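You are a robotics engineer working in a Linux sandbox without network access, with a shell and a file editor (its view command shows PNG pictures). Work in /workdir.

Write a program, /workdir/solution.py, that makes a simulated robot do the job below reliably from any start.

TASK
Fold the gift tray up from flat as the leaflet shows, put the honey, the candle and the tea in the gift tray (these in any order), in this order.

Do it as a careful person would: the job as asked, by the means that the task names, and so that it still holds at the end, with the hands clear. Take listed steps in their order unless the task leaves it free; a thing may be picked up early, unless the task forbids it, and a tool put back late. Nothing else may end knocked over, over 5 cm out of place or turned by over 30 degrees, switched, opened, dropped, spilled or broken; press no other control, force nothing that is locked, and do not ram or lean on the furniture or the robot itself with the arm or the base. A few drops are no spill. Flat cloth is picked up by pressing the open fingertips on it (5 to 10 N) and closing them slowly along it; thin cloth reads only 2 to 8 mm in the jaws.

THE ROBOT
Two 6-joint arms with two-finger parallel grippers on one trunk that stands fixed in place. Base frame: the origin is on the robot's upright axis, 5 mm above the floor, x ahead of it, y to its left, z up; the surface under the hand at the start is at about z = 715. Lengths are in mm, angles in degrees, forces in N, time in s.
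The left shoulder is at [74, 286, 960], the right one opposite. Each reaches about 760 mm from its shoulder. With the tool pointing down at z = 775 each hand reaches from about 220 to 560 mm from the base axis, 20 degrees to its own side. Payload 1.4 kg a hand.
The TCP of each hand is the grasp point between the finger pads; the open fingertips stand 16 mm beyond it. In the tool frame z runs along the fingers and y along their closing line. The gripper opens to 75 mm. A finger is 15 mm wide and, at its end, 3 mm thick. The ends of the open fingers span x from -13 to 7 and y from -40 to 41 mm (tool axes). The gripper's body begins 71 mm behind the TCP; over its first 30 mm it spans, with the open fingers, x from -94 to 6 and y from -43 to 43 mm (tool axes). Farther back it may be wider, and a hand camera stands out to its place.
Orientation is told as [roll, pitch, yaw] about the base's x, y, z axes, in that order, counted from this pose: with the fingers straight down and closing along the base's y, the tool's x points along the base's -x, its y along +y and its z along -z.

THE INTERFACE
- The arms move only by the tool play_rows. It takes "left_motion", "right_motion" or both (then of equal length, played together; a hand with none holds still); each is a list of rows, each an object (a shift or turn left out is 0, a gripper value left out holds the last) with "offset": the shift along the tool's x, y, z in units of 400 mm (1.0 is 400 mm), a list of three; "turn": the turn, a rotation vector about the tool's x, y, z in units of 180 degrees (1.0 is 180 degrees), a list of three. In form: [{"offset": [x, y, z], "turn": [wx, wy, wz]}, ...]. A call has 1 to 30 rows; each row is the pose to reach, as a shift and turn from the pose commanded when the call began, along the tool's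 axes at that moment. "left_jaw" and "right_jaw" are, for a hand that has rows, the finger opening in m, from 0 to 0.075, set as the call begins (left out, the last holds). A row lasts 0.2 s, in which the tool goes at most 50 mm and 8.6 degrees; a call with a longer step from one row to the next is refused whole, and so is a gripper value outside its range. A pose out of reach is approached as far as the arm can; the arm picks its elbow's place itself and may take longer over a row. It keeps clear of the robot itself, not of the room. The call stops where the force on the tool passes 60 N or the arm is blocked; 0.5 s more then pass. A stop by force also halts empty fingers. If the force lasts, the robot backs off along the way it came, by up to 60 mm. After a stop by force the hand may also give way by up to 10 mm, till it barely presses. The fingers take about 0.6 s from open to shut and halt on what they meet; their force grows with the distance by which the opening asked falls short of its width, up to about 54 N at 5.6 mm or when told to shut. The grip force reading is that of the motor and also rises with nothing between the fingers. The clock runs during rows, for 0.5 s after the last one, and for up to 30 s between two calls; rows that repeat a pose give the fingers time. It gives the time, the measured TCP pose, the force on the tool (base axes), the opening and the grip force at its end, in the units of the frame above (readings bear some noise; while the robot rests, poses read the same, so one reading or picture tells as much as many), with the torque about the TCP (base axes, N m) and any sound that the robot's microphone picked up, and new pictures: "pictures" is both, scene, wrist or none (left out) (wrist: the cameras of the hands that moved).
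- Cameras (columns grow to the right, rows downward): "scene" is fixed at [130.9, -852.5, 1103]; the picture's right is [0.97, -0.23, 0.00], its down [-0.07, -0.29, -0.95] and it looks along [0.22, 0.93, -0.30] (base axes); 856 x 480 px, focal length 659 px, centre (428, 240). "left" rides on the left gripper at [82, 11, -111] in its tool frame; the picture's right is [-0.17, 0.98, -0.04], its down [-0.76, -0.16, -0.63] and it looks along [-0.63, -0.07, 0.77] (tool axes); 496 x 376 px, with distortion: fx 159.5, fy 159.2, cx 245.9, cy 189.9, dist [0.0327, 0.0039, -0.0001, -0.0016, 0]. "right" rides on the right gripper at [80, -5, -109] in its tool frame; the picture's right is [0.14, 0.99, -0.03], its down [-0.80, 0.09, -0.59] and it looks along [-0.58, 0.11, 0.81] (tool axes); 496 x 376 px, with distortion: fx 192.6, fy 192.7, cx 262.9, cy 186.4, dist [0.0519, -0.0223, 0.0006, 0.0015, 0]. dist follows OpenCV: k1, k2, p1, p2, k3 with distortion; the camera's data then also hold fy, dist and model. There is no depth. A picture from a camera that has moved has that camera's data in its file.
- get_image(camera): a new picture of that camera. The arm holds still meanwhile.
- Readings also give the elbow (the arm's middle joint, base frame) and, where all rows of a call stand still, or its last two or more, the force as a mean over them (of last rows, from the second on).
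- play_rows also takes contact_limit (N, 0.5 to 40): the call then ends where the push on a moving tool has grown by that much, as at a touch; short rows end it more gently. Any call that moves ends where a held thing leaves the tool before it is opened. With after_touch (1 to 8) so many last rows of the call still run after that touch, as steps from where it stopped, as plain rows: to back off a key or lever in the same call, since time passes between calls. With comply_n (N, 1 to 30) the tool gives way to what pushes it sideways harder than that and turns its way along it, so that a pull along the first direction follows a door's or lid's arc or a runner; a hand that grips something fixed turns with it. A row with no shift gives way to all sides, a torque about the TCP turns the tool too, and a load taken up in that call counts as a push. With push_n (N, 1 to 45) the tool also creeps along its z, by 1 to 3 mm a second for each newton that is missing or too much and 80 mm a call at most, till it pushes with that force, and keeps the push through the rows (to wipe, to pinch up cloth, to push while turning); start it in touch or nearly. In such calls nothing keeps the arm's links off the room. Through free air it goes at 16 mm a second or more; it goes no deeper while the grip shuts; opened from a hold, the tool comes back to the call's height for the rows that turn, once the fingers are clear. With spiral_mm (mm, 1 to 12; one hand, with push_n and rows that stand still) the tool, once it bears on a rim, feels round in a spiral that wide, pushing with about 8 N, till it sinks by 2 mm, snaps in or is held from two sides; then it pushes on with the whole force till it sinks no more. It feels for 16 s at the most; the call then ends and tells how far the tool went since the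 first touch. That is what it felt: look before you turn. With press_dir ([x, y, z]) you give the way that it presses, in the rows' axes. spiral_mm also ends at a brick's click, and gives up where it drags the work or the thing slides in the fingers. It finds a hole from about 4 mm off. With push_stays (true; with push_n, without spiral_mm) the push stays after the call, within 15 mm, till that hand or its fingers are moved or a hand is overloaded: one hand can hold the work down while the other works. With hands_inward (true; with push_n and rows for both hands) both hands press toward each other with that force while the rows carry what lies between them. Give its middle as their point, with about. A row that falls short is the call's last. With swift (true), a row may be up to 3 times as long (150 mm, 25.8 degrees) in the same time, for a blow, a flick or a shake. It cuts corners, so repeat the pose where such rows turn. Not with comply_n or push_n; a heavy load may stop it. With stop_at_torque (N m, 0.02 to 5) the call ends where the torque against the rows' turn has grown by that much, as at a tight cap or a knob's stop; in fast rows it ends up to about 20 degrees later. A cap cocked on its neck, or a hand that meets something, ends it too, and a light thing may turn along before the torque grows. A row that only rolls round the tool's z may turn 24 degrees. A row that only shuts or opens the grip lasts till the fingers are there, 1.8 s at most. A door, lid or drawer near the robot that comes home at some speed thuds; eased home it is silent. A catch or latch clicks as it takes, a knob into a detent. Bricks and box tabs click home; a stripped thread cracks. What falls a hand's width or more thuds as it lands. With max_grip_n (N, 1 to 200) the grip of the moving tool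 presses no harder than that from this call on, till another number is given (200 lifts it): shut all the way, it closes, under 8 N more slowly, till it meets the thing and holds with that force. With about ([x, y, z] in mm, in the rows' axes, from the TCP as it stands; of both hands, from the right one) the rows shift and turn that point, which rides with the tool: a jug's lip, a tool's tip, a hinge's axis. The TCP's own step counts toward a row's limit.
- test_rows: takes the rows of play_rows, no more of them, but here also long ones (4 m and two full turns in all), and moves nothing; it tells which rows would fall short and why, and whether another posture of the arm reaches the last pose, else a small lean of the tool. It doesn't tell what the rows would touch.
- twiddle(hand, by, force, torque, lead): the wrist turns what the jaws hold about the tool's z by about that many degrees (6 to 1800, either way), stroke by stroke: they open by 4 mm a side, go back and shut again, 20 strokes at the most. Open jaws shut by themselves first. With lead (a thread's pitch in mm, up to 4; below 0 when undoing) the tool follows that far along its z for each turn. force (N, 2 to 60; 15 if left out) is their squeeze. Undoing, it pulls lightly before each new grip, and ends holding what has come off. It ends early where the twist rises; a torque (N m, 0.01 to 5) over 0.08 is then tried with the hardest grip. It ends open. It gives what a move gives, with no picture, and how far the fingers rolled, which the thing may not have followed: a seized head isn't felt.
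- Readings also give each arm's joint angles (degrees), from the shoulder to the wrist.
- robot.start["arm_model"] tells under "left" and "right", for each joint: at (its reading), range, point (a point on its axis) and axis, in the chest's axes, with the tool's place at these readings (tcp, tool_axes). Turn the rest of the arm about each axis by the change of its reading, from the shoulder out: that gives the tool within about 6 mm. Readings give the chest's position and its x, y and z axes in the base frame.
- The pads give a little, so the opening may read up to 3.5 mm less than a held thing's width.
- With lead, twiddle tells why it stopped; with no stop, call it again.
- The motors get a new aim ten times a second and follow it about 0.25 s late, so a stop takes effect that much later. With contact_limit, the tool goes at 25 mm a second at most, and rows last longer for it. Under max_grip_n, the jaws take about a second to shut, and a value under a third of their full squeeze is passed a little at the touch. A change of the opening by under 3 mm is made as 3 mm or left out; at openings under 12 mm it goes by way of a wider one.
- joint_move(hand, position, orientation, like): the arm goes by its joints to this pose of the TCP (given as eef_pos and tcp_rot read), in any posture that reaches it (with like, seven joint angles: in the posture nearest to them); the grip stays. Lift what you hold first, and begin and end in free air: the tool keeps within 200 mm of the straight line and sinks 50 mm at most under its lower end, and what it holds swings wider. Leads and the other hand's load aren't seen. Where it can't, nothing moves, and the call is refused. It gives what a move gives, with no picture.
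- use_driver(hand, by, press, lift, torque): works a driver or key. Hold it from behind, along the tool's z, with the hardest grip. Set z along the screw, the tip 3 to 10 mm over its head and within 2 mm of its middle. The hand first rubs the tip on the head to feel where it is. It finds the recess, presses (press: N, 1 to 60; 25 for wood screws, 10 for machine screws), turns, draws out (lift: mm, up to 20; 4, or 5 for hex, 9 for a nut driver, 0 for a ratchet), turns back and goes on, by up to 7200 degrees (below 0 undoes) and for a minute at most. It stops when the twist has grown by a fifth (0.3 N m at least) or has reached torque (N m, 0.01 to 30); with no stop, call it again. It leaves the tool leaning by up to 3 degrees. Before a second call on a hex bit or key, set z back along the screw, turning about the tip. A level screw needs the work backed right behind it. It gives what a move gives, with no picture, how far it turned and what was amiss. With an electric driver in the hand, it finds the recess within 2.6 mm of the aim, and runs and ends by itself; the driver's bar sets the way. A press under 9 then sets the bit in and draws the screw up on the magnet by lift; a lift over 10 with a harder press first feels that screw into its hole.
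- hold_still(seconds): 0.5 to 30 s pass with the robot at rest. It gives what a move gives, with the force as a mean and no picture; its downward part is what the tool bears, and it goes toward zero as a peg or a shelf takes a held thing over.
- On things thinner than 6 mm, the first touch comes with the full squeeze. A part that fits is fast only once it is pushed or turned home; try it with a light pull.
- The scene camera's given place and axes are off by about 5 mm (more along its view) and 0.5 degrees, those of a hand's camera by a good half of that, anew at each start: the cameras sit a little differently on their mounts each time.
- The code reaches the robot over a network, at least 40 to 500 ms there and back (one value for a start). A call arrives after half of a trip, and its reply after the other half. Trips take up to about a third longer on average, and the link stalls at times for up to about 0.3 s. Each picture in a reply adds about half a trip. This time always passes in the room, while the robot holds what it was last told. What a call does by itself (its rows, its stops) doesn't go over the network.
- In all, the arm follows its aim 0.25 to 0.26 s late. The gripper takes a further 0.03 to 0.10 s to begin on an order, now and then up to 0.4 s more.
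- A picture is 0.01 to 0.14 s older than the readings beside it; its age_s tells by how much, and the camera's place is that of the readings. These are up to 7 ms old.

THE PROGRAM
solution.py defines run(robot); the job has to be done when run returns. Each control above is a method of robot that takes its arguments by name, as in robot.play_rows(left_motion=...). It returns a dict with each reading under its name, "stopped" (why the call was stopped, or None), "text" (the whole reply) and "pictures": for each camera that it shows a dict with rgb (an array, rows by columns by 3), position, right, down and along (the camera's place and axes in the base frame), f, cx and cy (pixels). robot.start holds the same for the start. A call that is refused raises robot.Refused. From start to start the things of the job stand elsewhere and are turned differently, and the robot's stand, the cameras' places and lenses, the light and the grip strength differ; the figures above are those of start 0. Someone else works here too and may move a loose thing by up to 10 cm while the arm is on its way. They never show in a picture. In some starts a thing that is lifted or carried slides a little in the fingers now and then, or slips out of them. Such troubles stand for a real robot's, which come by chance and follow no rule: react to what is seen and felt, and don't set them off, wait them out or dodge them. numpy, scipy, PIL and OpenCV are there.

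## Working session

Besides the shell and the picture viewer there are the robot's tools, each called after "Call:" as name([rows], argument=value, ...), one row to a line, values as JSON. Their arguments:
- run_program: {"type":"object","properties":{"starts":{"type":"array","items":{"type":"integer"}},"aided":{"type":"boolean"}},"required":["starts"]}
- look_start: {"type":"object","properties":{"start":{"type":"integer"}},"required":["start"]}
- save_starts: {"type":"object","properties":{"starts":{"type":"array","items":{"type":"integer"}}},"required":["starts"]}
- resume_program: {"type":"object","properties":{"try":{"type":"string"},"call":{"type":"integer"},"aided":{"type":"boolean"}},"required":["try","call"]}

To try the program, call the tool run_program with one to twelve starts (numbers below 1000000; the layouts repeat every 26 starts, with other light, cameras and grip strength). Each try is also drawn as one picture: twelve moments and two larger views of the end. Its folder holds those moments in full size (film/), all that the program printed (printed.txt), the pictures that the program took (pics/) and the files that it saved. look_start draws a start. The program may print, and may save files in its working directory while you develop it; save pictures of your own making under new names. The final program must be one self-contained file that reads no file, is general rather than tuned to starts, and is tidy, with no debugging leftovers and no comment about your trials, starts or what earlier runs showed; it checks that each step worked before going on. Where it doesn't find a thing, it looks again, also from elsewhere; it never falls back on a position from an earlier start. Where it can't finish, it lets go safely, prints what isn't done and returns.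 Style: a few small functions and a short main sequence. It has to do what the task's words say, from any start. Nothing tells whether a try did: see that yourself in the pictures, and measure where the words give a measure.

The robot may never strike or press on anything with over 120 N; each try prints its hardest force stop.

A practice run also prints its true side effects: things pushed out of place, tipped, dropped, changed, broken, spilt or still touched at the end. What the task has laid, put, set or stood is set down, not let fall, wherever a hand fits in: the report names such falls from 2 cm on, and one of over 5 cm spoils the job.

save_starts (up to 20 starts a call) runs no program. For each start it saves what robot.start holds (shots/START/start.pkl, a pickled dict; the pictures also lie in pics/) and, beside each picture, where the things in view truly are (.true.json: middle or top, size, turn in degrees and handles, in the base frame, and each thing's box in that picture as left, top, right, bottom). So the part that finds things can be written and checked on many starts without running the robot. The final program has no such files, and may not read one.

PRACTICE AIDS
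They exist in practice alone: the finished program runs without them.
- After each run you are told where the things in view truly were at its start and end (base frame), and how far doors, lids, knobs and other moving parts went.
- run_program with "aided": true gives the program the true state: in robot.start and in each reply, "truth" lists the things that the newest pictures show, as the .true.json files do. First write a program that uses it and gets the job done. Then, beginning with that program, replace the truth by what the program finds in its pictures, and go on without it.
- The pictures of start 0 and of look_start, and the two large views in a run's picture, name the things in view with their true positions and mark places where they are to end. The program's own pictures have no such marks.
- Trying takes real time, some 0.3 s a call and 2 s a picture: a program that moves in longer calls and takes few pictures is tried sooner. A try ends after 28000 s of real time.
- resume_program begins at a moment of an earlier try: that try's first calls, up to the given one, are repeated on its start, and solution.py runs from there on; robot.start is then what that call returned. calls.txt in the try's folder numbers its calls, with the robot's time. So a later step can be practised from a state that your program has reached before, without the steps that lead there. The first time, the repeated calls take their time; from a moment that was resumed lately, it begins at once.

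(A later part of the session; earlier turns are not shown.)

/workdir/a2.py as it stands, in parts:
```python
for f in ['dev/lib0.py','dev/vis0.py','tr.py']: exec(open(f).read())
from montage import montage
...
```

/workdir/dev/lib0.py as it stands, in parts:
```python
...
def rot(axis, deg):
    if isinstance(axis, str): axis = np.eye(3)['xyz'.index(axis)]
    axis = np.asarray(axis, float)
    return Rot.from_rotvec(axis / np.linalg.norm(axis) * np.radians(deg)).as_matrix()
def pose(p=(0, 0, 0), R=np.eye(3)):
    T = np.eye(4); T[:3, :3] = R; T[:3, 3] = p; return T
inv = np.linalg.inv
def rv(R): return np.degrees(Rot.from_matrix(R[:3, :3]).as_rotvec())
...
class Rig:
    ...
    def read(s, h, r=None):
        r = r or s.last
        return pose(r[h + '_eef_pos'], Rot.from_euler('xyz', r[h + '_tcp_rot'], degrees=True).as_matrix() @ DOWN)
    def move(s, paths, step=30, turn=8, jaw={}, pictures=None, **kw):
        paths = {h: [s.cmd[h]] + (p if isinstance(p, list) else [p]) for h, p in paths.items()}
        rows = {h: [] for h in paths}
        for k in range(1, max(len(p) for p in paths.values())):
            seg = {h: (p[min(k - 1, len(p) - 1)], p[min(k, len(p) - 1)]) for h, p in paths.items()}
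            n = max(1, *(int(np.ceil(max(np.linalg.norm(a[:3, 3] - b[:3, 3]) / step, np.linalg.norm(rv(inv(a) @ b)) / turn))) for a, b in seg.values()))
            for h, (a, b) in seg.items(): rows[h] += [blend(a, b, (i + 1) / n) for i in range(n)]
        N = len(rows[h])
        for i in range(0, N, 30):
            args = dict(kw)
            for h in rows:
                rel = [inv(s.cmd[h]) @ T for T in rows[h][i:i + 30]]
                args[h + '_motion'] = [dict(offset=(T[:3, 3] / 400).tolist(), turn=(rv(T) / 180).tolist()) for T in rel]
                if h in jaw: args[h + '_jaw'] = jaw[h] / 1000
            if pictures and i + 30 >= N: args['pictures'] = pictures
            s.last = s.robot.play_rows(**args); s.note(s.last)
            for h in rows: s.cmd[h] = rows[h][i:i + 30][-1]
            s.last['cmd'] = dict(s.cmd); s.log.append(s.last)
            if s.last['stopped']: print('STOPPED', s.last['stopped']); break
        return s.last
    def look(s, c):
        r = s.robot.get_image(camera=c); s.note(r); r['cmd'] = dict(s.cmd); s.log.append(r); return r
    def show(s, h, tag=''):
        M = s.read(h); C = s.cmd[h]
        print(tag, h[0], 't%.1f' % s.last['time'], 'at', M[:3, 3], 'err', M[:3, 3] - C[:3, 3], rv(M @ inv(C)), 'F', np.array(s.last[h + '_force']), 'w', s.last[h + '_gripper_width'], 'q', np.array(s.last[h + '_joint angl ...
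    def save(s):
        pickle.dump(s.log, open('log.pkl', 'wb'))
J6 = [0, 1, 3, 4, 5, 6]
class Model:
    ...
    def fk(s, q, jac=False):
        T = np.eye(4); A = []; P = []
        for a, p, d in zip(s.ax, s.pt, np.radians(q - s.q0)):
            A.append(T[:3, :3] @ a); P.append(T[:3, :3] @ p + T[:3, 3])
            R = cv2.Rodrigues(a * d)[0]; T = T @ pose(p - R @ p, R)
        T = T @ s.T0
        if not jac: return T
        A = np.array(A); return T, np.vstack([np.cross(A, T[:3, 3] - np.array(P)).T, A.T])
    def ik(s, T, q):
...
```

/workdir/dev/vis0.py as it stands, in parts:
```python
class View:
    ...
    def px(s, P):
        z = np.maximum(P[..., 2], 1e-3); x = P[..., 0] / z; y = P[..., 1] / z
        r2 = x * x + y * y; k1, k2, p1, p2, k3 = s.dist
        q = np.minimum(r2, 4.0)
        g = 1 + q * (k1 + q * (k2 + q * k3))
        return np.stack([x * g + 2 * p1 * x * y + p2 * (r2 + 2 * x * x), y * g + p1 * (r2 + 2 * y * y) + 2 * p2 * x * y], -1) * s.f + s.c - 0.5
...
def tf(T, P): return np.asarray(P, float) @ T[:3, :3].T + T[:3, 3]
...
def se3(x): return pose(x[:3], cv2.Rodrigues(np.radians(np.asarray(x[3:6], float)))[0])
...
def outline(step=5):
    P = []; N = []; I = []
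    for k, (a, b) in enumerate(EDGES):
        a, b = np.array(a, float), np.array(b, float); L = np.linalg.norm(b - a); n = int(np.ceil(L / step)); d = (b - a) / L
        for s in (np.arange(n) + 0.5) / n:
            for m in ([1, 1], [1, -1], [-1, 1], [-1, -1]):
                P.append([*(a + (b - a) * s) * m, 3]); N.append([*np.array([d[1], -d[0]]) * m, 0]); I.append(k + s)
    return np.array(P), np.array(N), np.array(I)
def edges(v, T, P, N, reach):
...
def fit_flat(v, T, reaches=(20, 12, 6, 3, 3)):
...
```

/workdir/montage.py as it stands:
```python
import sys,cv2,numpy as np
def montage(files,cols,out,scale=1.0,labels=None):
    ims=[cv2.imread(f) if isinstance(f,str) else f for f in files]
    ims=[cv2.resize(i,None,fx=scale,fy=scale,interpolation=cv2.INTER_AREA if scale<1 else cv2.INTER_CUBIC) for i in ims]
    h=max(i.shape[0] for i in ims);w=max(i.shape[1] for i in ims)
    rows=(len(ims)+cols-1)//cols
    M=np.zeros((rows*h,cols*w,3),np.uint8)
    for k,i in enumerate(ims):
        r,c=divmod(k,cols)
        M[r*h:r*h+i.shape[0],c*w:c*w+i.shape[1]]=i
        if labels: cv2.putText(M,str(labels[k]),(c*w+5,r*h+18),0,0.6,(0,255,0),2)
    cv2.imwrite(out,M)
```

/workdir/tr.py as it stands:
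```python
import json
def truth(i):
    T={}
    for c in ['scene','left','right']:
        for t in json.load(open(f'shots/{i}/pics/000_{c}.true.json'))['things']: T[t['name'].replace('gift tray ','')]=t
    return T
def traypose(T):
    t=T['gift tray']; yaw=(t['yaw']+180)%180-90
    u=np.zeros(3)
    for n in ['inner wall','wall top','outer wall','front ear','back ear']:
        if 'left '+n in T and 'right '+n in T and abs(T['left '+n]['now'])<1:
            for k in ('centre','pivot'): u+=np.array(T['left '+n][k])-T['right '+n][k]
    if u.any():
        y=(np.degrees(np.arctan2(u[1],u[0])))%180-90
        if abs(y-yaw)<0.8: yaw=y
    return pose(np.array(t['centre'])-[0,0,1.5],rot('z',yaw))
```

```bash
cd /workdir; cat > a3.py <<'E'
for f in ['dev/lib0.py','dev/vis0.py','tr.py']: exec(open(f).read())
np.set_printoptions(precision=2)
out={}
for i in (2,11):
    L=pickle.load(open(f'runs/004_start{i}/log.pkl','rb')); W=traypose(truth(i))
    for h in ('left','right'):
        m=Model(L[0],h); D=[]; qp=m.q0
        for r in L:
            q=np.array(r[h+'_joint angles'])[J6]; M=Rig.read(None,h,r); qm,_=m.ik(M,q); dq=qm-qp; qp=qm
            if h not in r['pictures']: continue
            v=View(r['pictures'][h]); T,res,I,_=fit_flat(v,inv(v.T)@W,(30,20,12,6,3,3,3))
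            n=(np.abs(res)<0.7).sum()
            qc,_=m.ik(r['cmd'][h] if 'cmd' in r else M,q)
            P,uv,nn,ok=edges(v,T,*outline()[:2],3)
            ok&=np.abs(((v.px(tf(T,P))-uv)*nn).sum(1))<0.8
            v.rgb=None
            D.append(dict(q=qm,dq=dq,lag=qc-qm,M=M,v=v,C=W@inv(T),n=n,P=P[ok],uv=uv[ok],nn=nn[ok]))
        out[i,h]=(m,W,D)
        print(i,h)
        for d in D[:(23 if i==11 and h=='left' else 8)]:
            Tt=d['C']@inv(d['v'].T)@d['M']; E=inv(d['M'])@Tt
            print(d['n'],d['q'].round(),'tool',E[:3,3].round(1),rv(E).round(1),'dq',m.ik(Tt,d['q'])[0]-d['q'],'mount',(inv(d['M'])@d['v'].T)[:3,3].round(1))
pickle.dump(out,open('cal.pkl','wb'))
E
python3 a3.py
```

```text
2 left
185 [45. 19. 92. 69. 89. 45.] tool [-1.5  5.9  2.1] [-1.6  0.4  2.1] dq [-0.25  0.9  -0.63  1.1   0.87 -2.31] mount [  83.    13.9 -106. ]
132 [ 55.  54.  56.  68. 105.   5.] tool [2.6 8.9 5. ] [-1.   1.8  2.3] dq [-0.7   1.63 -1.9   1.96  0.81 -2.57] mount [  82.7   14.2 -106.2]
157 [ 35.  17. 109.  35.  63.  11.] tool [2.4 8.5 1.6] [-1.2  1.4  1.7] dq [-0.37  1.15 -0.81  1.58  0.83 -2.87] mount [  83.1   13.7 -106. ]
140 [ 52.  29. 106.  21.  97.   0.] tool [ 6.3 10.8  3.4] [-0.8  1.9  2.4] dq [-1.02  0.94 -0.6   1.44  0.48 -3.15] mount [  82.8   13.5 -105.9]
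151 [ 37.   4. 124.  25.  85.  96.] tool [-1.4  4.8  4.8] [-1.7 -1.1  2.4] dq [ 0.4   1.32 -1.05  1.45  1.17 -2.21] mount [  83.2   14.  -106.1]
130 [ 43.  19. 112.  45.  92.  88.] tool [-4.2  4.7  3.4] [-1.2 -1.   1.9] dq [-0.23  0.66 -0.25  0.76  1.02 -2.09] mount [  82.9   14.  -105.9]
186 [ 35.  13. 120.  36.  85.  50.] tool [0.4 6.3 2.1] [-1.7  0.2  2.2] dq [ 0.08  0.7  -0.41  1.11  1.01 -2.22] mount [  82.7   14.1 -106. ]
105 [ 41.  27. 116.  24. 102.  62.] tool [-2.3  8.5  3.4] [-1.5 -0.1  2.5] dq [-0.54  0.55 -0.11  0.72  0.74 -2.76] mount [  83.1   14.1 -106. ]
2 right
201 [12.  7. 95. 78. 89. 11.] tool [ 0.7  0.6 -2.9] [-1.1 -1.9  0.5] dq [-0.32 -2.    1.28 -1.33 -0.71  0.21] mount [  78.9  -13.6 -106.6]
129 [ 53.  35.  89.  52.  94. -48.] tool [-3.2  3.9 -1.6] [ 0.9 -0.8  0.7] dq [ 0.65 -1.25  1.68 -1.58  0.01  1.29] mount [  79.   -14.1 -106.3]
151 [ 52.  21.  92.  56. 107.  59.] tool [ 4.9  4.7 -4.5] [-1.2 -0.7  0.7] dq [ 1.15 -1.13  1.1  -1.09  0.23  1.41] mount [  78.9  -13.2 -106.4]
144 [ 50.  29. 109.  36. 101. 103.] tool [ 4.4  0.4 -4.6] [-1.6  0.2  0.4] dq [ 0.87 -1.39  1.46 -1.56  0.27  0.96] mount [  78.8  -13.7 -106.2]
152 [ 31.  12. 125.  24.  79.  85.] tool [ 3.3  0.5 -5.7] [-1.6 -0.2 -0.1] dq [ 0.44 -2.12  1.63 -1.25  0.2   0.62] mount [  78.6  -13.9 -106.3]
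153 [ 31.  27. 113.  27.  75. -23.] tool [-0.2  1.8 -4.4] [ 0.5 -1.4  0.2] dq [-0.04 -1.89  1.87 -1.49 -0.13  0.54] mount [  78.9  -13.8 -106.1]
109 [ 50.  44.  77.  54.  75. -25.] tool [-1.6  3.3  0.3] [ 0.8 -1.   0.2] dq [ 0.52 -1.32  2.06 -2.18  0.32  1.07] mount [  78.8  -13.7 -106.5]
133 [ 62.  34.  87.  53. 113. -13.] tool [-2.7  7.  -1.9] [ 0.1 -0.9  0.8] dq [ 0.97 -0.42  0.77 -0.9   0.03  1.5 ] mount [  78.8  -13.4 -106.2]
11 left
181 [48. 23. 86. 70. 90. 47.] tool [-8.7 20.2  0.5] [-3.9  3.9 -1.1] dq [-3.19  3.36 -3.86  6.02  0.08 -2.02] mount [  80.4    3.7 -105.6]
194 [40. 34. 84. 41. 64. 16.] tool [ 1.3 20.  -5.6] [-1.6  5.2 -3.8] dq [-2.56  4.65 -7.07  9.63 -0.61 -1.5 ] mount [  80.     3.7 -105.6]
147 [53. 49. 71. 36. 97.  2.] tool [14.5 22.2  6.3] [-0.1  6.2 -0.5] dq [-2.76  3.85 -6.02  8.12 -1.   -1.33] mount [  80.2    4.3 -105.5]
154 [ 43.  24.  99.  29.  88. 101.] tool [-22.4   9.2   9.9] [-6.2 -1.  -1.2] dq [-2.85  3.73 -4.55  7.2  -1.21 -1.67] mount [  80.1    4.2 -105.8]
139 [47. 39. 82. 56. 92. 92.] tool [-23.7   8.4   4. ] [-5.8  0.  -1.3] dq [-3.16  3.69 -5.47  7.49 -0.11 -1.62] mount [  80.3    4.3 -105.6]
191 [40. 32. 93. 43. 86. 55.] tool [-10.8  18.    2.8] [-4.8  3.5 -1.5] dq [-2.71  3.99 -5.31  7.51 -0.43 -1.61] mount [  80.1    3.9 -105.7]
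111 [ 45.  45.  85.  37. 102.  66.] tool [-14.8  19.2   8.5] [-5.1  2.6  0. ] dq [-3.02  3.25 -5.01  6.97 -0.66 -1.84] mount [  80.2    4.1 -105.9]
132 [47. 55. 66. 64. 89.  7.] tool [ 4.8 22.  -2.5] [-0.9  5.4 -1.7] dq [-2.67  4.5  -7.55  8.51  0.59 -1.03] mount [  80.     4.3 -105.8]
26 [ 52.  55.  65.  62.  86. -23.] tool [215.6 157.4  91.9] [ 75.9   2.4 -18.7] dq [-45.2   49.42 -54.5   25.91 -26.63 -45.75] mount [  80.2    4.2 -105.6]
182 [ 52.  52.  74.  49. 110.  10.] tool [ 7.7 19.2  8.6] [-0.6  5.8  1. ] dq [-2.59  3.89 -5.9   7.27 -0.39 -1.68] mount [  80.1    4.2 -105.5]
177 [36. 29. 98. 32. 65. 86.] tool [-20.    8.2   0.6] [-5.4  0.6 -3.5] dq [-2.6   4.31 -5.6   8.55 -0.83 -1.84] mount [  80.2    4.  -105.9]
168 [ 42.  42.  66.  57.  71. -45.] tool [21.2  5.4 -2.9] [ 4.   4.  -3.4] dq [-2.35  5.17 -7.96  9.62 -0.35 -1.03] mount [  80.     3.8 -105.6]
187 [ 47.  18. 105.  30.  80. -18.] tool [19.4 14.4  0.7] [ 1.9  5.7 -2.3] dq [-3.09  3.56 -4.07  7.14 -1.18 -1.71] mount [  80.     4.  -105.8]
161 [ 50.  25. 102.  16.  82.   8.] tool [12.5 23.9  0.9] [-0.8  6.1 -2. ] dq [-3.14  3.22 -4.32  7.76 -1.65 -1.66] mount [  80.1    4.4 -105.8]
172 [ 46.  28.  85.  47.  80. -44.] tool [20.   3.3  0.2] [ 4.2  4.2 -2.1] dq [-2.3   3.89 -5.35  7.89 -0.67 -1.25] mount [  80.2    4.2 -105.4]
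181 [48. 28. 94. 26. 82. 69.] tool [-17.7  22.2   5.5] [-5.8  2.2 -2.1] dq [-3.17  3.69 -4.58  7.61 -1.48 -1.66] mount [  80.3    3.8 -106. ]
182 [51. 46. 63. 57. 81. 10.] tool [ 7.5 23.4 -1.8] [-1.1  5.9 -2.5] dq [-2.69  4.98 -7.91  9.48 -0.34 -1.23] mount [  80.1    4.1 -105.9]
183 [ 44.  40.  81.  42.  83. -13.] tool [15.6 16.1  1.5] [ 1.5  6.  -2.1] dq [-2.52  4.45 -6.48  8.55 -0.68 -1.17] mount [  80.1    4.  -105.8]
143 [52. 45. 87. 22. 88. 34.] tool [-1.7 28.   2.9] [-3.6  5.1 -1.4] dq [-3.03  3.29 -5.3   8.32 -0.96 -1.65] mount [  80.1    4.2 -105.5]
152 [40. 41. 62. 73. 92. 83.] tool [-17.7   9.2   4.2] [-5.6  0.9 -0.9] dq [-2.47  5.   -7.59  8.16 -0.22 -1.36] mount [  80.1    4.3 -105.7]
132 [ 61.  57.  48.  57. 100. -42.] tool [27.7  1.6  9.5] [ 4.   4.8 -0.2] dq [-2.35  4.16 -5.93  7.73 -0.26 -1.05] mount [  80.     3.8 -105.9]
195 [ 56.  56.  36.  78. 108.  62.] tool [-10.   21.1  11.4] [-5.1  3.   0.9] dq [ -2.59   8.45 -14.87   9.95  -0.53  -1.69] mount [  80.4    3.9 -105.8]
127 [ 54.  56.  64.  56. 101. 108.] tool [-25.2   7.1  10.5] [-5.7 -1.8  0.2] dq [-2.77  3.58 -5.64  7.63 -0.01 -1.77] mount [  80.1    4.4 -105.5]
11 right
194 [  3.  -3. 105.  78.  89.   3.] tool [-5.5  0.7  3.8] [-1.6  0.7  2.9] dq [-1.41  1.7  -0.59 -0.47 -1.61  1.47] mount [  86.8  -11.8 -110.9]
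160 [ 13.  15. 119.  29.  73.  66.] tool [-6.4  1.2  0.7] [0.3 1.1 3.2] dq [-1.4   1.42 -1.23  0.92 -1.3   1.57] mount [  87.   -12.2 -110.8]
156 [ 16.  31. 107.  33.  72. -39.] tool [1.1 0.9 0.5] [-1.2 -0.2  3.2] dq [-0.69  0.74 -0.82  0.91 -1.11  2.31] mount [  87.   -12.4 -111. ]
106 [ 38.  40.  84.  55.  74. -39.] tool [1.2 1.5 2.8] [-1.4  0.1  2.9] dq [-0.44  1.12 -0.97  0.95 -1.01  2.13] mount [  86.7  -11.9 -111. ]
139 [ 48.  24. 102.  43. 111. -28.] tool [2.  3.4 7.2] [-1.6  0.5  2.4] dq [-0.86  1.1  -0.26  0.09 -1.39  1.91] mount [  87.1  -11.8 -110.7]
186 [16. 20. 96. 66. 82.  4.] tool [-3.7  0.4  3.3] [-1.2  0.6  2.6] dq [-0.79  1.45 -0.89  0.09 -1.22  1.76] mount [  87.2  -11.9 -111.2]
115 [ 36.  31. 100.  30.  85.   0.] tool [ 0.4 -1.7  3.1] [-1.   1.3  3. ] dq [-0.93  1.49 -1.65  1.51 -1.32  2.04] mount [  87.   -11.8 -111.2]
153 [ 21.  21.  99.  56.  69. -60.] tool [-2.   3.5  2.9] [-1.2 -0.1  2.9] dq [ 0.19  0.96 -0.8   0.76 -0.7   2.79] mount [  87.2  -11.9 -110.6]
```

```bash
cd /workdir; cat > a4.py <<'E'
for f in ['dev/lib0.py','dev/vis0.py','tr.py']: exec(open(f).read())
np.set_printoptions(precision=2)
out=pickle.load(open('cal.pkl','rb'))
for (i,h),(m,W,D) in out.items():
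    D=[d for d in D if d['n']>90]
    Ms=[inv(d['M'])@d['v'].T for d in D]; mount=pose(np.mean([M[:3,3] for M in Ms],0),Rot.from_matrix([M[:3,:3] for M in Ms]).mean().as_matrix())
    for d in D:
        T,J=m.fk(d['q'],True); com=T[:3,:3]@[-44,0,-150]
        d['g']=(J[2]+np.cross(J[3:].T,com)[:,2])/300
    names=dict(off=(0,6),mount=(6,12),base=(12,18),sag=(18,24),back=(24,30),gain=(30,36),cam=(36,39))
    def cam(x,d): return se3(x[12:18]*0)@W@se3(x[12:18])@inv(W)@m.fk(d['q']+x[:6]+x[18:24]*d['g']+x[24:30]*np.sign(d['dq'])+x[30:36]*(d['q']-m.q0)/50)@mount@se3(x[6:12])
    print(i,h)
    for use in [('off',),('off','mount'),('off','mount','base'),('off','mount','sag'),('off','mount','base','sag'),('off','mount','base','back'),('off','mount','base','gain'),('off','mount','base','cam'),('off','mount','base','sag','back','gain','cam')]:
        idx=np.concatenate([np.arange(*names[u]) for u in use])
        def full(y): x=np.zeros(39); x[idx]=y; return x
        def f(y):
            x=full(y); R=[]
            for d in D:
                uv=d['v'].px(tf(inv(cam(x,d))@W,d['P'][::3])); uv=(uv-d['v'].c)*(1+x[36]/100)+d['v'].c+x[37:39]
                R.append(((uv-d['uv'][::3])*d['nn'][::3]).sum(1))
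            return np.r_[np.concatenate(R),y*0.05]
        r=least_squares(f,np.zeros(len(idx)),max_nfev=15); x=full(r.x)
        E=np.array([(d['C']@inv(mount))[:3,3]-(cam(x,d)@inv(mount))[:3,3] for d in D])
        print('  px %.2f'%np.sqrt(np.mean(r.fun**2)),'tcp rms',np.sqrt((E**2).mean(0)),*[f'{u}{x[slice(*names[u])].round(1)}' for u in use])
E
python3 a4.py
```

```text
2 left
  px 2.10 tcp rms [1.91 2.34 1.31] off[-0.6  0.6 -0.2  1.1  1.  -2.6]
  px 1.36 tcp rms [1.96 3.22 1.98] off[-0.4  1.2 -0.6  0.9  1.  -3.7] mount[ 2.   3.3 -2.9  0.9  0.2 -1.4]
  px 0.67 tcp rms [0.89 1.61 0.49] off[-1.2  2.2  0.7  0.7  0.1 -2.5] mount[ 1.2  2.8 -6.1  0.1 -0.  -0.3] base[  9.7 -10.3   8.6  -0.6  -2.1  -0.9]
  px 1.11 tcp rms [2.06 3.14 1.27] off[-0.8  2.9 -2.2  0.5  0.7 -3.3] mount[ 1.7  3.3 -7.2  0.5 -0.  -0.6] sag[-0.   0.7 -1.6  0.7 22.9  4.5]
  px 0.60 tcp rms [0.82 2.14 0.94] off[-1.3 -0.9  2.6  0.7 -0.1 -2.3] mount[ 0.8  5.1 -7.6  0.2  0.  -0.3] base[ 12.5 -13.2   0.2  -0.3  -2.   -1.2] sag[-0.  -1.   0.4  1.6 -1.3  2.3]
  px 0.33 tcp rms [0.69 1.04 0.45] off[-1.1  1.3  0.3  1.   0.1 -2.4] mount[ 1.3  1.3 -5.4  0.  -0.  -0.4] base[ 7.1 -7.4  2.3  0.1 -1.5 -1. ] back[-0.2 -0.1 -0.  -0.  -0.1 -0.1]
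  px 0.48 tcp rms [0.96 1.74 0.66] off[-1.3 -1.   1.8  0.5 -0.1 -2.2] mount[ 1.   4.2 -8.6  0.1 -0.1 -0.3] base[  6.3  -6.1 -11.4   1.2  -0.4  -1.1] gain[-1.5  0.4 -0.   0.3 -0.   0. ]
  px 0.66 tcp rms [0.95 1.9  0.86] off[-1.3  2.4  0.5  0.9  0.  -2.5] mount[ 1.   2.7 -6.7  0.1 -0.1 -0.3] base[  9.8 -10.6   9.5  -0.7  -2.4  -1. ] cam[ 0.4 -0.5  0.2]
  px 0.29 tcp rms [0.68 1.11 0.46] off[-1.1  0.1  1.1  0.7  0.  -2.4] mount[ 1.3  1.3 -5.1  0.  -0.  -0.3] base[ 6.4 -6.4 -4.1  0.7 -0.8 -0.9] sag[ -0.    0.3  -0.   -1.4 -22.    0.2] back[-0.1 -0.  -0.  -0.  -0.1 -0.1] gain[-0.4  0.3 -0.2  0.1  1.   0. ] cam[-0.   0.1  0.2]
2 right
  px 1.64 tcp rms [2.07 2.05 2.12] off[-0.  -1.6  1.9 -2.  -0.7  0.6]
  px 0.79 tcp rms [3.29 1.54 1.11] off[-0.   0.3  0.8 -2.1 -0.6  0.4] mount[-0.2  4.3 -7.5 -0.   0.2  0.1]
  px 0.57 tcp rms [0.8  1.14 0.43] off[-0.1  0.6  0.7 -2.3 -0.8  0.4] mount[-0.2  4.  -5.6  0.1  0.2  0.2] base[-1.6 -1.7  2.4 -0.3 -1.   0.1]
  px 0.76 tcp rms [2.63 1.86 0.99] off[-0.1 -1.6  1.6 -2.  -0.6  0.3] mount[-0.1  3.  -4.3  0.1  0.2  0.2] sag[-0.  -0.9  0.4 -2.4 -8.9 -0.2]
  px 0.51 tcp rms [0.81 0.62 0.4 ] off[-0.1  1.8 -0.3 -2.2 -0.8  0.1] mount[-0.   1.1 -2.3  0.   0.2  0.2] base[-4.  -4.1  7.6 -0.3 -1.  -0.2] sag[-0.   0.4 -0.2 -2.7 -4.5  0.7]
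  px 0.39 tcp rms [0.64 1.21 0.33] off[-0.1  1.2 -0.3 -1.9 -0.7  0.7] mount[ 0.   4.  -6.   0.   0.3 -0.1] base[-3.4 -3.6  1.8 -0.1 -1.1  0.1] back[-0.1 -0.   0.  -0.   0.  -0.1]
  px 0.51 tcp rms [0.96 0.89 0.49] off[-0.1  1.4 -0.3 -2.1 -0.8  0.3] mount[-0.3  3.5 -6.   0.   0.2  0.2] base[-4.2 -4.4  2.6 -0.4 -0.9 -0.1] gain[-0.1 -0.3  0.1  0.   0.4 -0.1]
  px 0.55 tcp rms [0.98 0.96 1.84] off[-0.1  0.4  0.9 -2.5 -0.7  0.3] mount[-0.1  3.6 -4.   0.4  0.1  0.3] base[-1.9 -2.1  1.7 -0.4 -0.8 -0. ] cam[-0.5 -0.2 -1.3]
  px 0.31 tcp rms [0.93 0.9  1.12] off[-0.   1.8  0.2 -2.3 -0.7  0.3] mount[-0.   1.1 -2.1  0.1  0.2  0.1] base[-5.3 -5.5  6.9 -0.2 -0.8 -0.2] sag[ -0.    0.2   0.7  -4.7 -32.8  -0.1] back[-0.1 -0.   0.  -0.   0.  -0.2] gain[-0.1 -0.3 -0.2  0.2  1.2  0. ] cam[-0.3 -0.5 -1. ]
11 left
  px 2.43 tcp rms [4.37 2.   1.7 ] off[-2.2  2.3 -2.9  5.8  0.3 -0.1]
  px 1.96 tcp rms [2.61 4.5  2.08] off[-2.   1.7 -1.   4.3  0.5 -0.5] mount[ 1.1 11.3  2.   1.6 -0.1 -0.6]
  px 0.84 tcp rms [0.97 1.47 1.11] off[-2.8  2.3 -0.7  6.3 -0.7  0.2] mount[-0.   7.  -4.9  0.1  0.1 -0.5] base[ 13.7 -13.2   4.2  -0.7  -2.   -2.2]
  px 1.25 tcp rms [1.57 2.48 1.47] off[-2.2  4.6 -7.4  5.8  0.1 -1. ] mount[ 0.7  5.3  1.2  0.6 -0.1 -0.2] sag[-0.   1.3 -4.8 -2.8 10.7 -3.1]
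  px 0.79 tcp rms [1.   1.27 1.1 ] off[-2.8 -0.9  1.4  6.1 -0.8  0.6] mount[-0.2  5.6 -3.2  0.1  0.1 -0.4] base[ 17.4 -17.    2.6  -0.6  -2.   -2.5] sag[ -0.   -1.2   0.3   0.7 -18.4  -1.8]
  px 0.48 tcp rms [0.74 0.69 0.84] off[-2.8  1.5 -0.4  6.  -0.7  0.9] mount[-0.3  3.8 -2.6 -0.   0.1 -0.4] base[ 11.4 -10.8   1.   -0.   -1.3  -2.7] back[-0.2 -0.1 -0.  -0.  -0.  -0.1]
  px 0.77 tcp rms [1.3  1.2  1.09] off[-2.8  0.3  0.8  5.6 -0.9  0.4] mount[ 0.   6.6 -5.7 -0.   0.1 -0.6] base[ 12.8 -12.   -6.4   0.4  -1.1  -2.4] gain[-1.   0.1 -0.2  0.2 -0.5 -0.1]
  px 0.83 tcp rms [1.32 1.88 2.02] off[-2.8  2.4 -0.7  6.4 -0.8  0.2] mount[-0.1  7.  -6.1 -0.   0.1 -0.5] base[ 14.1 -13.5   5.4  -0.8  -2.2  -2.3] cam[0.7 0.  0.6]
  px 0.40 tcp rms [1.38 1.71 2.62] off[-2.9 -4.4  2.6  6.8 -0.8  1. ] mount[-0.5  4.7 -5.  -0.3  0.1 -0.3] base[ 12.5 -11.7 -15.5   0.5  -0.8  -2.9] sag[ -0.   -2.3   2.3  -0.2 -64.4  -0.7] back[-0.1 -0.1 -0.  -0.1  0.  -0. ] gain[-0.2 -0.4  0.1  0.   2.7 -0.1] cam[1.  0.3 1.2]
11 right
  px 1.65 tcp rms [2.94 1.96 1.4 ] off[-1.1  1.1 -0.8  0.7 -1.6  2. ]
  px 0.79 tcp rms [1.58 1.77 1.25] off[-0.8  0.9 -0.1 -0.  -0.9  1.6] mount[ 0.8  2.6  0.3 -0.1  0.1  0.7]
  px 0.50 tcp rms [1.28 1.49 0.67] off[-1.2 -0.3  1.1 -0.4 -1.4  2.2] mount[ 0.9  1.6  1.7 -0.1  0.1  0.5] base[ 2.2  1.3 -0.7 -0.6 -0.1  1. ]
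  px 0.60 tcp rms [1.26 1.52 0.94] off[-0.9  0.3 -0.5  0.1 -1.   1.6] mount[ 0.8  2.3  2.1 -0.   0.2  0.4] sag[-0.  -0.3 -0.6 -2.5  8.3 -0.2]
  px 0.42 tcp rms [1.05 1.2  0.49] off[-1.2 -0.1  0.5 -0.7 -1.3  2. ] mount[ 0.3 -1.2  6.2 -0.1  0.1  0.5] base[ 0.9  0.3  5.2 -0.6 -0.   0.8] sag[-0.   0.  -0.8 -2.7 -9.1 -0.4]
  px 0.41 tcp rms [1.17 1.43 0.62] off[-1.2 -0.1  0.9 -0.4 -1.4  2.2] mount[ 0.9  1.8  1.3 -0.1  0.1  0.5] base[ 1.3  0.6 -1.2 -0.5 -0.   1. ] back[-0.1 -0.  -0.  -0.  -0.  -0.1]
  px 0.45 tcp rms [1.22 1.3  0.49] off[-1.1  0.5  0.7 -0.6 -1.3  2. ] mount[ 0.8  1.9  1.5 -0.1  0.1  0.6] base[ 0.8  0.3 -0.9 -0.6 -0.1  0.7] gain[-0.  -0.6 -0.4 -0.4  0.4 -0. ]
  px 0.48 tcp rms [1.35 1.78 1.62] off[-1.2 -0.2  1.  -0.3 -1.4  2.3] mount[ 1.   1.9  0.5 -0.2  0.1  0.5] base[ 2.3  1.4 -0.8 -0.5 -0.2  1.1] cam[0.6 0.2 0.4]
  px 0.27 tcp rms [1.17 1.5  1.1 ] off[-1.3 -0.2 -0.4 -0.5 -1.3  2. ] mount[ 0.7  0.7  3.6 -0.1  0.2  0.4] base[ 1.8  1.1  1.6 -0.2 -0.2  0.7] sag[ 0.   0.5 -1.9  0.8 -6.4  0. ] back[-0.1 -0.   0.  -0.  -0.  -0.1] gain[ 0.2  0.7 -0.  -0.5  0.  -0. ] cam[0.5 0.2 0.3]
```

```bash
cd /workdir; cat > a5.py <<'E'
for f in ['dev/lib0.py','dev/vis0.py','tr.py']: exec(open(f).read())
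for i in range(26):
    d=pickle.load(open(f'shots/{i}/start.pkl','rb')); p=d['pictures']['scene']
    print(i,p['position'],p['along'],[ (inv(Rig.read(None,h,d))@View(d['pictures'][h]).T)[:3,3] for h in ('left','right')])
E
python3 a5.py
```

```text
0 [ 130.9 -852.5 1103. ] [ 0.2  0.9 -0.3] [array([  81.3,   11.5, -109.9]), array([  81. ,   -5.4, -109.4])]
1 [ 221.1  555.1 1559.9] [ 0.2 -0.6 -0.8] [array([  79. ,   10.7, -106.7]), array([  85.9,   -6.5, -110.2])]
2 [  25.7  578.4 1413.4] [ 0.4 -0.6 -0.7] [array([  83. ,   13.9, -106. ]), array([  78.9,  -13.6, -106.6])]
3 [  -15.8 -1052.4  1245.6] [ 0.3  0.9 -0.4] [array([  81.5,   10.5, -108.5]), array([  80.6,  -11.2, -108.2])]
4 [-513.9 -532.5 1504.9] [ 0.7  0.4 -0.5] [array([  87.1,    6.4, -110.5]), array([  81.7,  -10.8, -110.4])]
5 [ 133.7 -570.7 1581.6] [ 0.2  0.5 -0.8] [array([  81.6,    3.2, -105.1]), array([  79.1,  -12. , -109.6])]
6 [-284.9  843.8 1475. ] [ 0.6 -0.6 -0.5] [array([  81.6,    3.7, -104.9]), array([  83.3,  -14. , -111.1])]
7 [  89.9 -855.1 1154.5] [ 0.4  0.9 -0.3] [array([  80.3,   12.5, -106.5]), array([  88. ,   -7.7, -108.3])]
8 [ 405.8 -967.1 1503.8] [-0.1  0.8 -0.6] [array([  76.6,    9.1, -107. ]), array([  84.6,   -6.1, -111.2])]
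9 [  48.5  659.  1314.6] [ 0.4 -0.7 -0.6] [array([  78.6,    8.7, -108.1]), array([  87.5,   -3.5, -108.7])]
10 [ 119.9 -461.7 1606.6] [ 0.2  0.5 -0.9] [array([  85.3,   13.5, -109.6]), array([  80.9,   -4.4, -109.2])]
11 [-113.9 -902.9 1668.2] [ 0.4  0.6 -0.7] [array([  80.4,    3.7, -105.6]), array([  86.8,  -11.8, -110.9])]
12 [ -36.8 -894.3 1612.3] [ 0.4  0.7 -0.6] [array([  79.3,   10.9, -106.7]), array([  81.5,  -10.1, -111.6])]
13 [ 322.4  576.4 1397.2] [ 0.2 -0.7 -0.7] [array([  83.1,   11.8, -109.2]), array([  80.7,   -5.8, -107.2])]
14 [-724.6 1208.8 2028.2] [ 0.5 -0.6 -0.6] [array([  86.1,    8.3, -106.5]), array([  77.3,   -9.9, -107. ])]
15 [ 360.8  614.4 1509.4] [ 0.1 -0.7 -0.8] [array([  84.4,    7.6, -109.1]), array([  85.2,   -6.1, -110.8])]
16 [ 159.9 -269.  1734.2] [ 0.2  0.2 -1. ] [array([  79.,   13., -106.]), array([  88. ,   -8.3, -110.6])]
17 [ 397.2 -526.7 1625.8] [-0.   0.6 -0.8] [array([  79.1,    8.4, -105.3]), array([  85. ,  -13.1, -106.2])]
18 [ 324.1  349.7 1551.7] [ 0.1 -0.6 -0.8] [array([  81. ,    9.9, -105.3]), array([  80.9,   -5.7, -108.3])]
19 [ 686.6 -872.6 1470.3] [-0.3  0.8 -0.6] [array([  83.6,    8.2, -108. ]), array([  85.6,  -10.8, -108.6])]
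20 [ 412.   638.5 1380.4] [-0.  -0.8 -0.6] [array([  83.3,    3.6, -109.4]), array([  87.9,  -14.6, -109.3])]
21 [ -51.4  862.1 1622. ] [ 0.3 -0.7 -0.6] [array([  85.9,    8.4, -110.2]), array([  77.3,  -12.4, -105.3])]
22 [  -4.1 -754.8 1373.7] [ 0.4  0.7 -0.6] [array([  84.4,    2.4, -105.9]), array([  86.6,  -11. , -109. ])]
23 [ -30. -750. 1329.] [ 0.5  0.7 -0.6] [array([  76.6,    5.6, -106.1]), array([  87.3,   -7.6, -107.7])]
24 [ 149.4  499.8 1382.9] [ 0.5 -0.6 -0.7] [array([  84.6,    4.9, -109. ]), array([  86.5,   -3.2, -109.2])]
25 [  88.7  726.9 1331.4] [ 0.4 -0.7 -0.5] [array([  84. ,    5.2, -108.5]), array([  83.2,   -9.6, -109.2])]
```

```bash
cd /workdir; cat > dev/e3.py <<'E'
def run(robot):
    g = Rig(robot); v=View(robot.start['pictures']['scene']); m=Model(robot.start,'right')
    r,d,a=v.T[:3,:3].T
    R0=np.array([-r,a,d]).T
    for yaw,jaw,dist,dx in [(0,0,380,-10),(0,75,380,-10),(80,75,380,0),(90,0,380,0),(90,0,220,0),(0,0,220,0),(45,20,220,0),(-90,75,400,0)]:
        T=pose(tf(v.T,[dx,dist*0.26,dist]),rot(-d,yaw)@R0)
        print(yaw,m.ik(T,m.q0))
        if m.ik(T,m.q0)[1]>1: continue
        g.move({'right':[T,T,T]},jaw={'right':jaw}); M=g.read('right'); g.look('scene')['M']=M
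    g.save()
    try: print(open('/workdir/tr.py').read()[:20])
    except Exception as e: print(e)
E
cat dev/lib0.py dev/vis0.py dev/e3.py > solution.py
```

```text
(no output)
```

Call:
run_program(starts=[7])

```text
start 7: the program ran to its end; ended at 22 s after 14 calls; force stops 0; side effects: none; picture: runs/005_start7/film.png
truly, at the start (base frame, mm): gift tray middle [457.0, 69.0, 728.0], turned -84.0 degrees; honey middle [421.0, 461.0, 755.0], turned -155.0 degrees; gift tray inside top [461.0, 70.0, 729.0], turned -84.0 degrees; candle middle [599.0, -89.0, 759.0], turned -139.0 degrees; tea middle [526.0, -249.0, 763.0], turned 121.0 degrees; gift tray left front ear middle [353.0, 189.0, 728.0], turned to 0.0 degrees (shut 90.0, open 0.0); gift tray left outer wall middle [445.0, 199.0, 728.0], turned to 0.0 degrees (shut 90.0, open 0.0); gift tray left wall top middle [442.0, 228.0, 728.0], turned to 0.0 degrees (shut 90.0, open 0.0); gift tray left inner wall middle [439.0, 258.0, 728.0], turned to 0.0 degrees (shut 90.0, open 0.0); gift tray front wall middle [365.0, 60.0, 728.0], turned to 0.0 degrees (shut 90.0, open 0.0); gift tray left back ear middle [536.0, 207.0, 728.0], turned to 0.0 degrees (shut 90.0, open 0.0); gift tray back wall middle [550.0, 78.0, 728.0], turned to 0.0 degrees (shut 90.0, open 0.0); gift tray right front ear middle [379.0, -69.0, 728.0], turned to 0.0 degrees (shut 90.0, open 0.0); gift tray right outer wall middle [470.0, -60.0, 728.0], turned to 0.0 degrees (shut 90.0, open 0.0); gift tray right wall top middle [473.0, -90.0, 728.0], turned to 0.0 degrees (shut 90.0, open 0.0); leaflet middle [701.0, 144.0, 846.0], turned -76.0 degrees
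truly, at the end (base frame, mm): gift tray middle [457.0, 69.0, 728.0], turned -84.0 degrees; honey middle [421.0, 461.0, 755.0], turned -155.0 degrees; candle middle [599.0, -89.0, 759.0], turned -139.0 degrees; tea middle [526.0, -249.0, 763.0], turned 121.0 degrees; gift tray left front ear middle [353.0, 189.0, 728.0], turned to 0.0 degrees (shut 90.0, open 0.0); gift tray left outer wall middle [445.0, 199.0, 728.0], turned to 0.0 degrees (shut 90.0, open 0.0); gift tray left wall top middle [442.0, 228.0, 728.0], turned to 0.0 degrees (shut 90.0, open 0.0); gift tray left inner wall middle [439.0, 258.0, 728.0], turned to 0.0 degrees (shut 90.0, open 0.0); gift tray front wall middle [365.0, 60.0, 728.0], turned to 0.0 degrees (shut 90.0, open 0.0); gift tray left back ear middle [536.0, 207.0, 728.0], turned to 0.0 degrees (shut 90.0, open 0.0); gift tray back wall middle [550.0, 78.0, 728.0], turned to 0.0 degrees (shut 90.0, open 0.0); gift tray right front ear middle [379.0, -69.0, 728.0], turned to 0.0 degrees (shut 90.0, open 0.0); gift tray right outer wall middle [470.0, -60.0, 728.0], turned to 0.0 degrees (shut 90.0, open 0.0); gift tray right wall top middle [473.0, -90.0, 728.0], turned to 0.0 degrees (shut 90.0, open 0.0); leaflet middle [701.0, 144.0, 846.0], turned -76.0 degrees; gift tray right back ear middle [561.0, -51.0, 728.0], turned to 0.0 degrees (shut 90.0, open 0.0)
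truly, parts that move: gift tray left front ear turns from 90 (shut) to 0 (open) degrees: 0 at the start, 0 to 0 on the way, 0 at the end; gift tray left outer wall turns from 90 (shut) to 0 (open) degrees: 0 at the start, 0 to 0 on the way, 0 at the end; gift tray left wall top turns from 90 (shut) to 0 (open) degrees: 0 at the start, 0 to 0 on the way, 0 at the end; gift tray left inner wall turns from 90 (shut) to 0 (open) degrees: 0 at the start, 0 to 0 on the way, 0 at the end; gift tray front wall turns from 90 (shut) to 0 (open) degrees: 0 at the start, 0 to 0 on the way, 0 at the end; gift tray left back ear turns from 90 (shut) to 0 (open) degrees: 0 at the start, 0 to 0 on the way, 0 at the end; gift tray back wall turns from 90 (shut) to 0 (open) degrees: 0 at the start, 0 to 0 on the way, 0 at the end; gift tray right front ear turns from 90 (shut) to 0 (open) degrees: 0 at the start, 0 to 0 on the way, 0 at the end
0 (array([-46.2,   3.1, 109.8,  60. , 105.1, -25.5]), np.float64(0.00017591128179895654))
0 (array([-46.2,   3.1, 109.8,  60. , 105.1, -25.5]), np.float64(0.00017591128179895654))
80 (array([-40.1,  -4.6, 120.2,  58.9, 105.8, -99.3]), np.float64(0.010406460462105816))
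90 (array([ -40.5,   -6.2,  121.7,   58.9,  105.8, -109.7]), np.float64(9.220799040787555e-05))
90 (array([ -64.9,    7.6,   88.6,   72.3,  102.1, -118. ]), np.float64(59.157122335733405))
0 (array([-65.2,  22.9,  65.9,  79.5, 102. , -44.8]), np.float64(0.007514318877166029))
45 (array([-63.2,  15.2,  78.4,  75.2, 102.4, -87.8]), np.float64(9.151628878866209e-05))
-90 (array([-53.8,  -1.4, 114. ,  58.3, 104.1,  56.7]), np.float64(0.000146448648109276))
import json
def trut
```

```bash
cd /workdir; cat > a5.py <<'E'
for f in ['dev/lib0.py','dev/vis0.py','tr.py']: exec(open(f).read())
from montage import montage
L=[r for r in pickle.load(open('runs/005_start7/log.pkl','rb')) if 'M' in r]
def plane(r,ax,a0,a1,z0,z1,k,off=0,st=20):
    v=View(r['pictures']['scene']); T=inv(v.T)@r['M']
    a,z=np.meshgrid(np.arange(a0,a1,1/k),np.arange(z0,z1,1/k))
    P=np.stack([a,0*a+off,z] if ax=='x' else [0*a+off,a,z],-1)
    uv=v.px(tf(T,P)).astype(np.float32); im=cv2.remap(v.rgb[...,::-1].copy(),uv[...,0],uv[...,1],cv2.INTER_CUBIC)
    im=(255*(im/255.)**0.6).astype(np.uint8); o=im.copy()
    for g in range(-300,300,st):
        cv2.line(o,(int((g-a0)*k),0),(int((g-a0)*k),2000),(0,255,255),1); cv2.line(o,(0,int((g-z0)*k)),(2000,int((g-z0)*k)),(0,255,255),1)
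    im=cv2.addWeighted(im,.7,o,.3,0)
    for g in range(-300,300,st):
        cv2.putText(im,str(g),(int((g-a0)*k),12),0,.4,(0,0,255),1); cv2.putText(im,str(g),(0,int((g-z0)*k)),0,.4,(0,0,255),1)
    return im
montage([plane(L[0],'x',-150,130,-190,30,3),plane(L[2],'y',-140,140,-190,30,3),plane(L[4],'x',-70,35,-50,30,8,st=10),plane(L[3],'y',-52,52,-50,30,8,st=10)],2,'m1.png')
E
python3 a5.py
```

```text
(no output)
```

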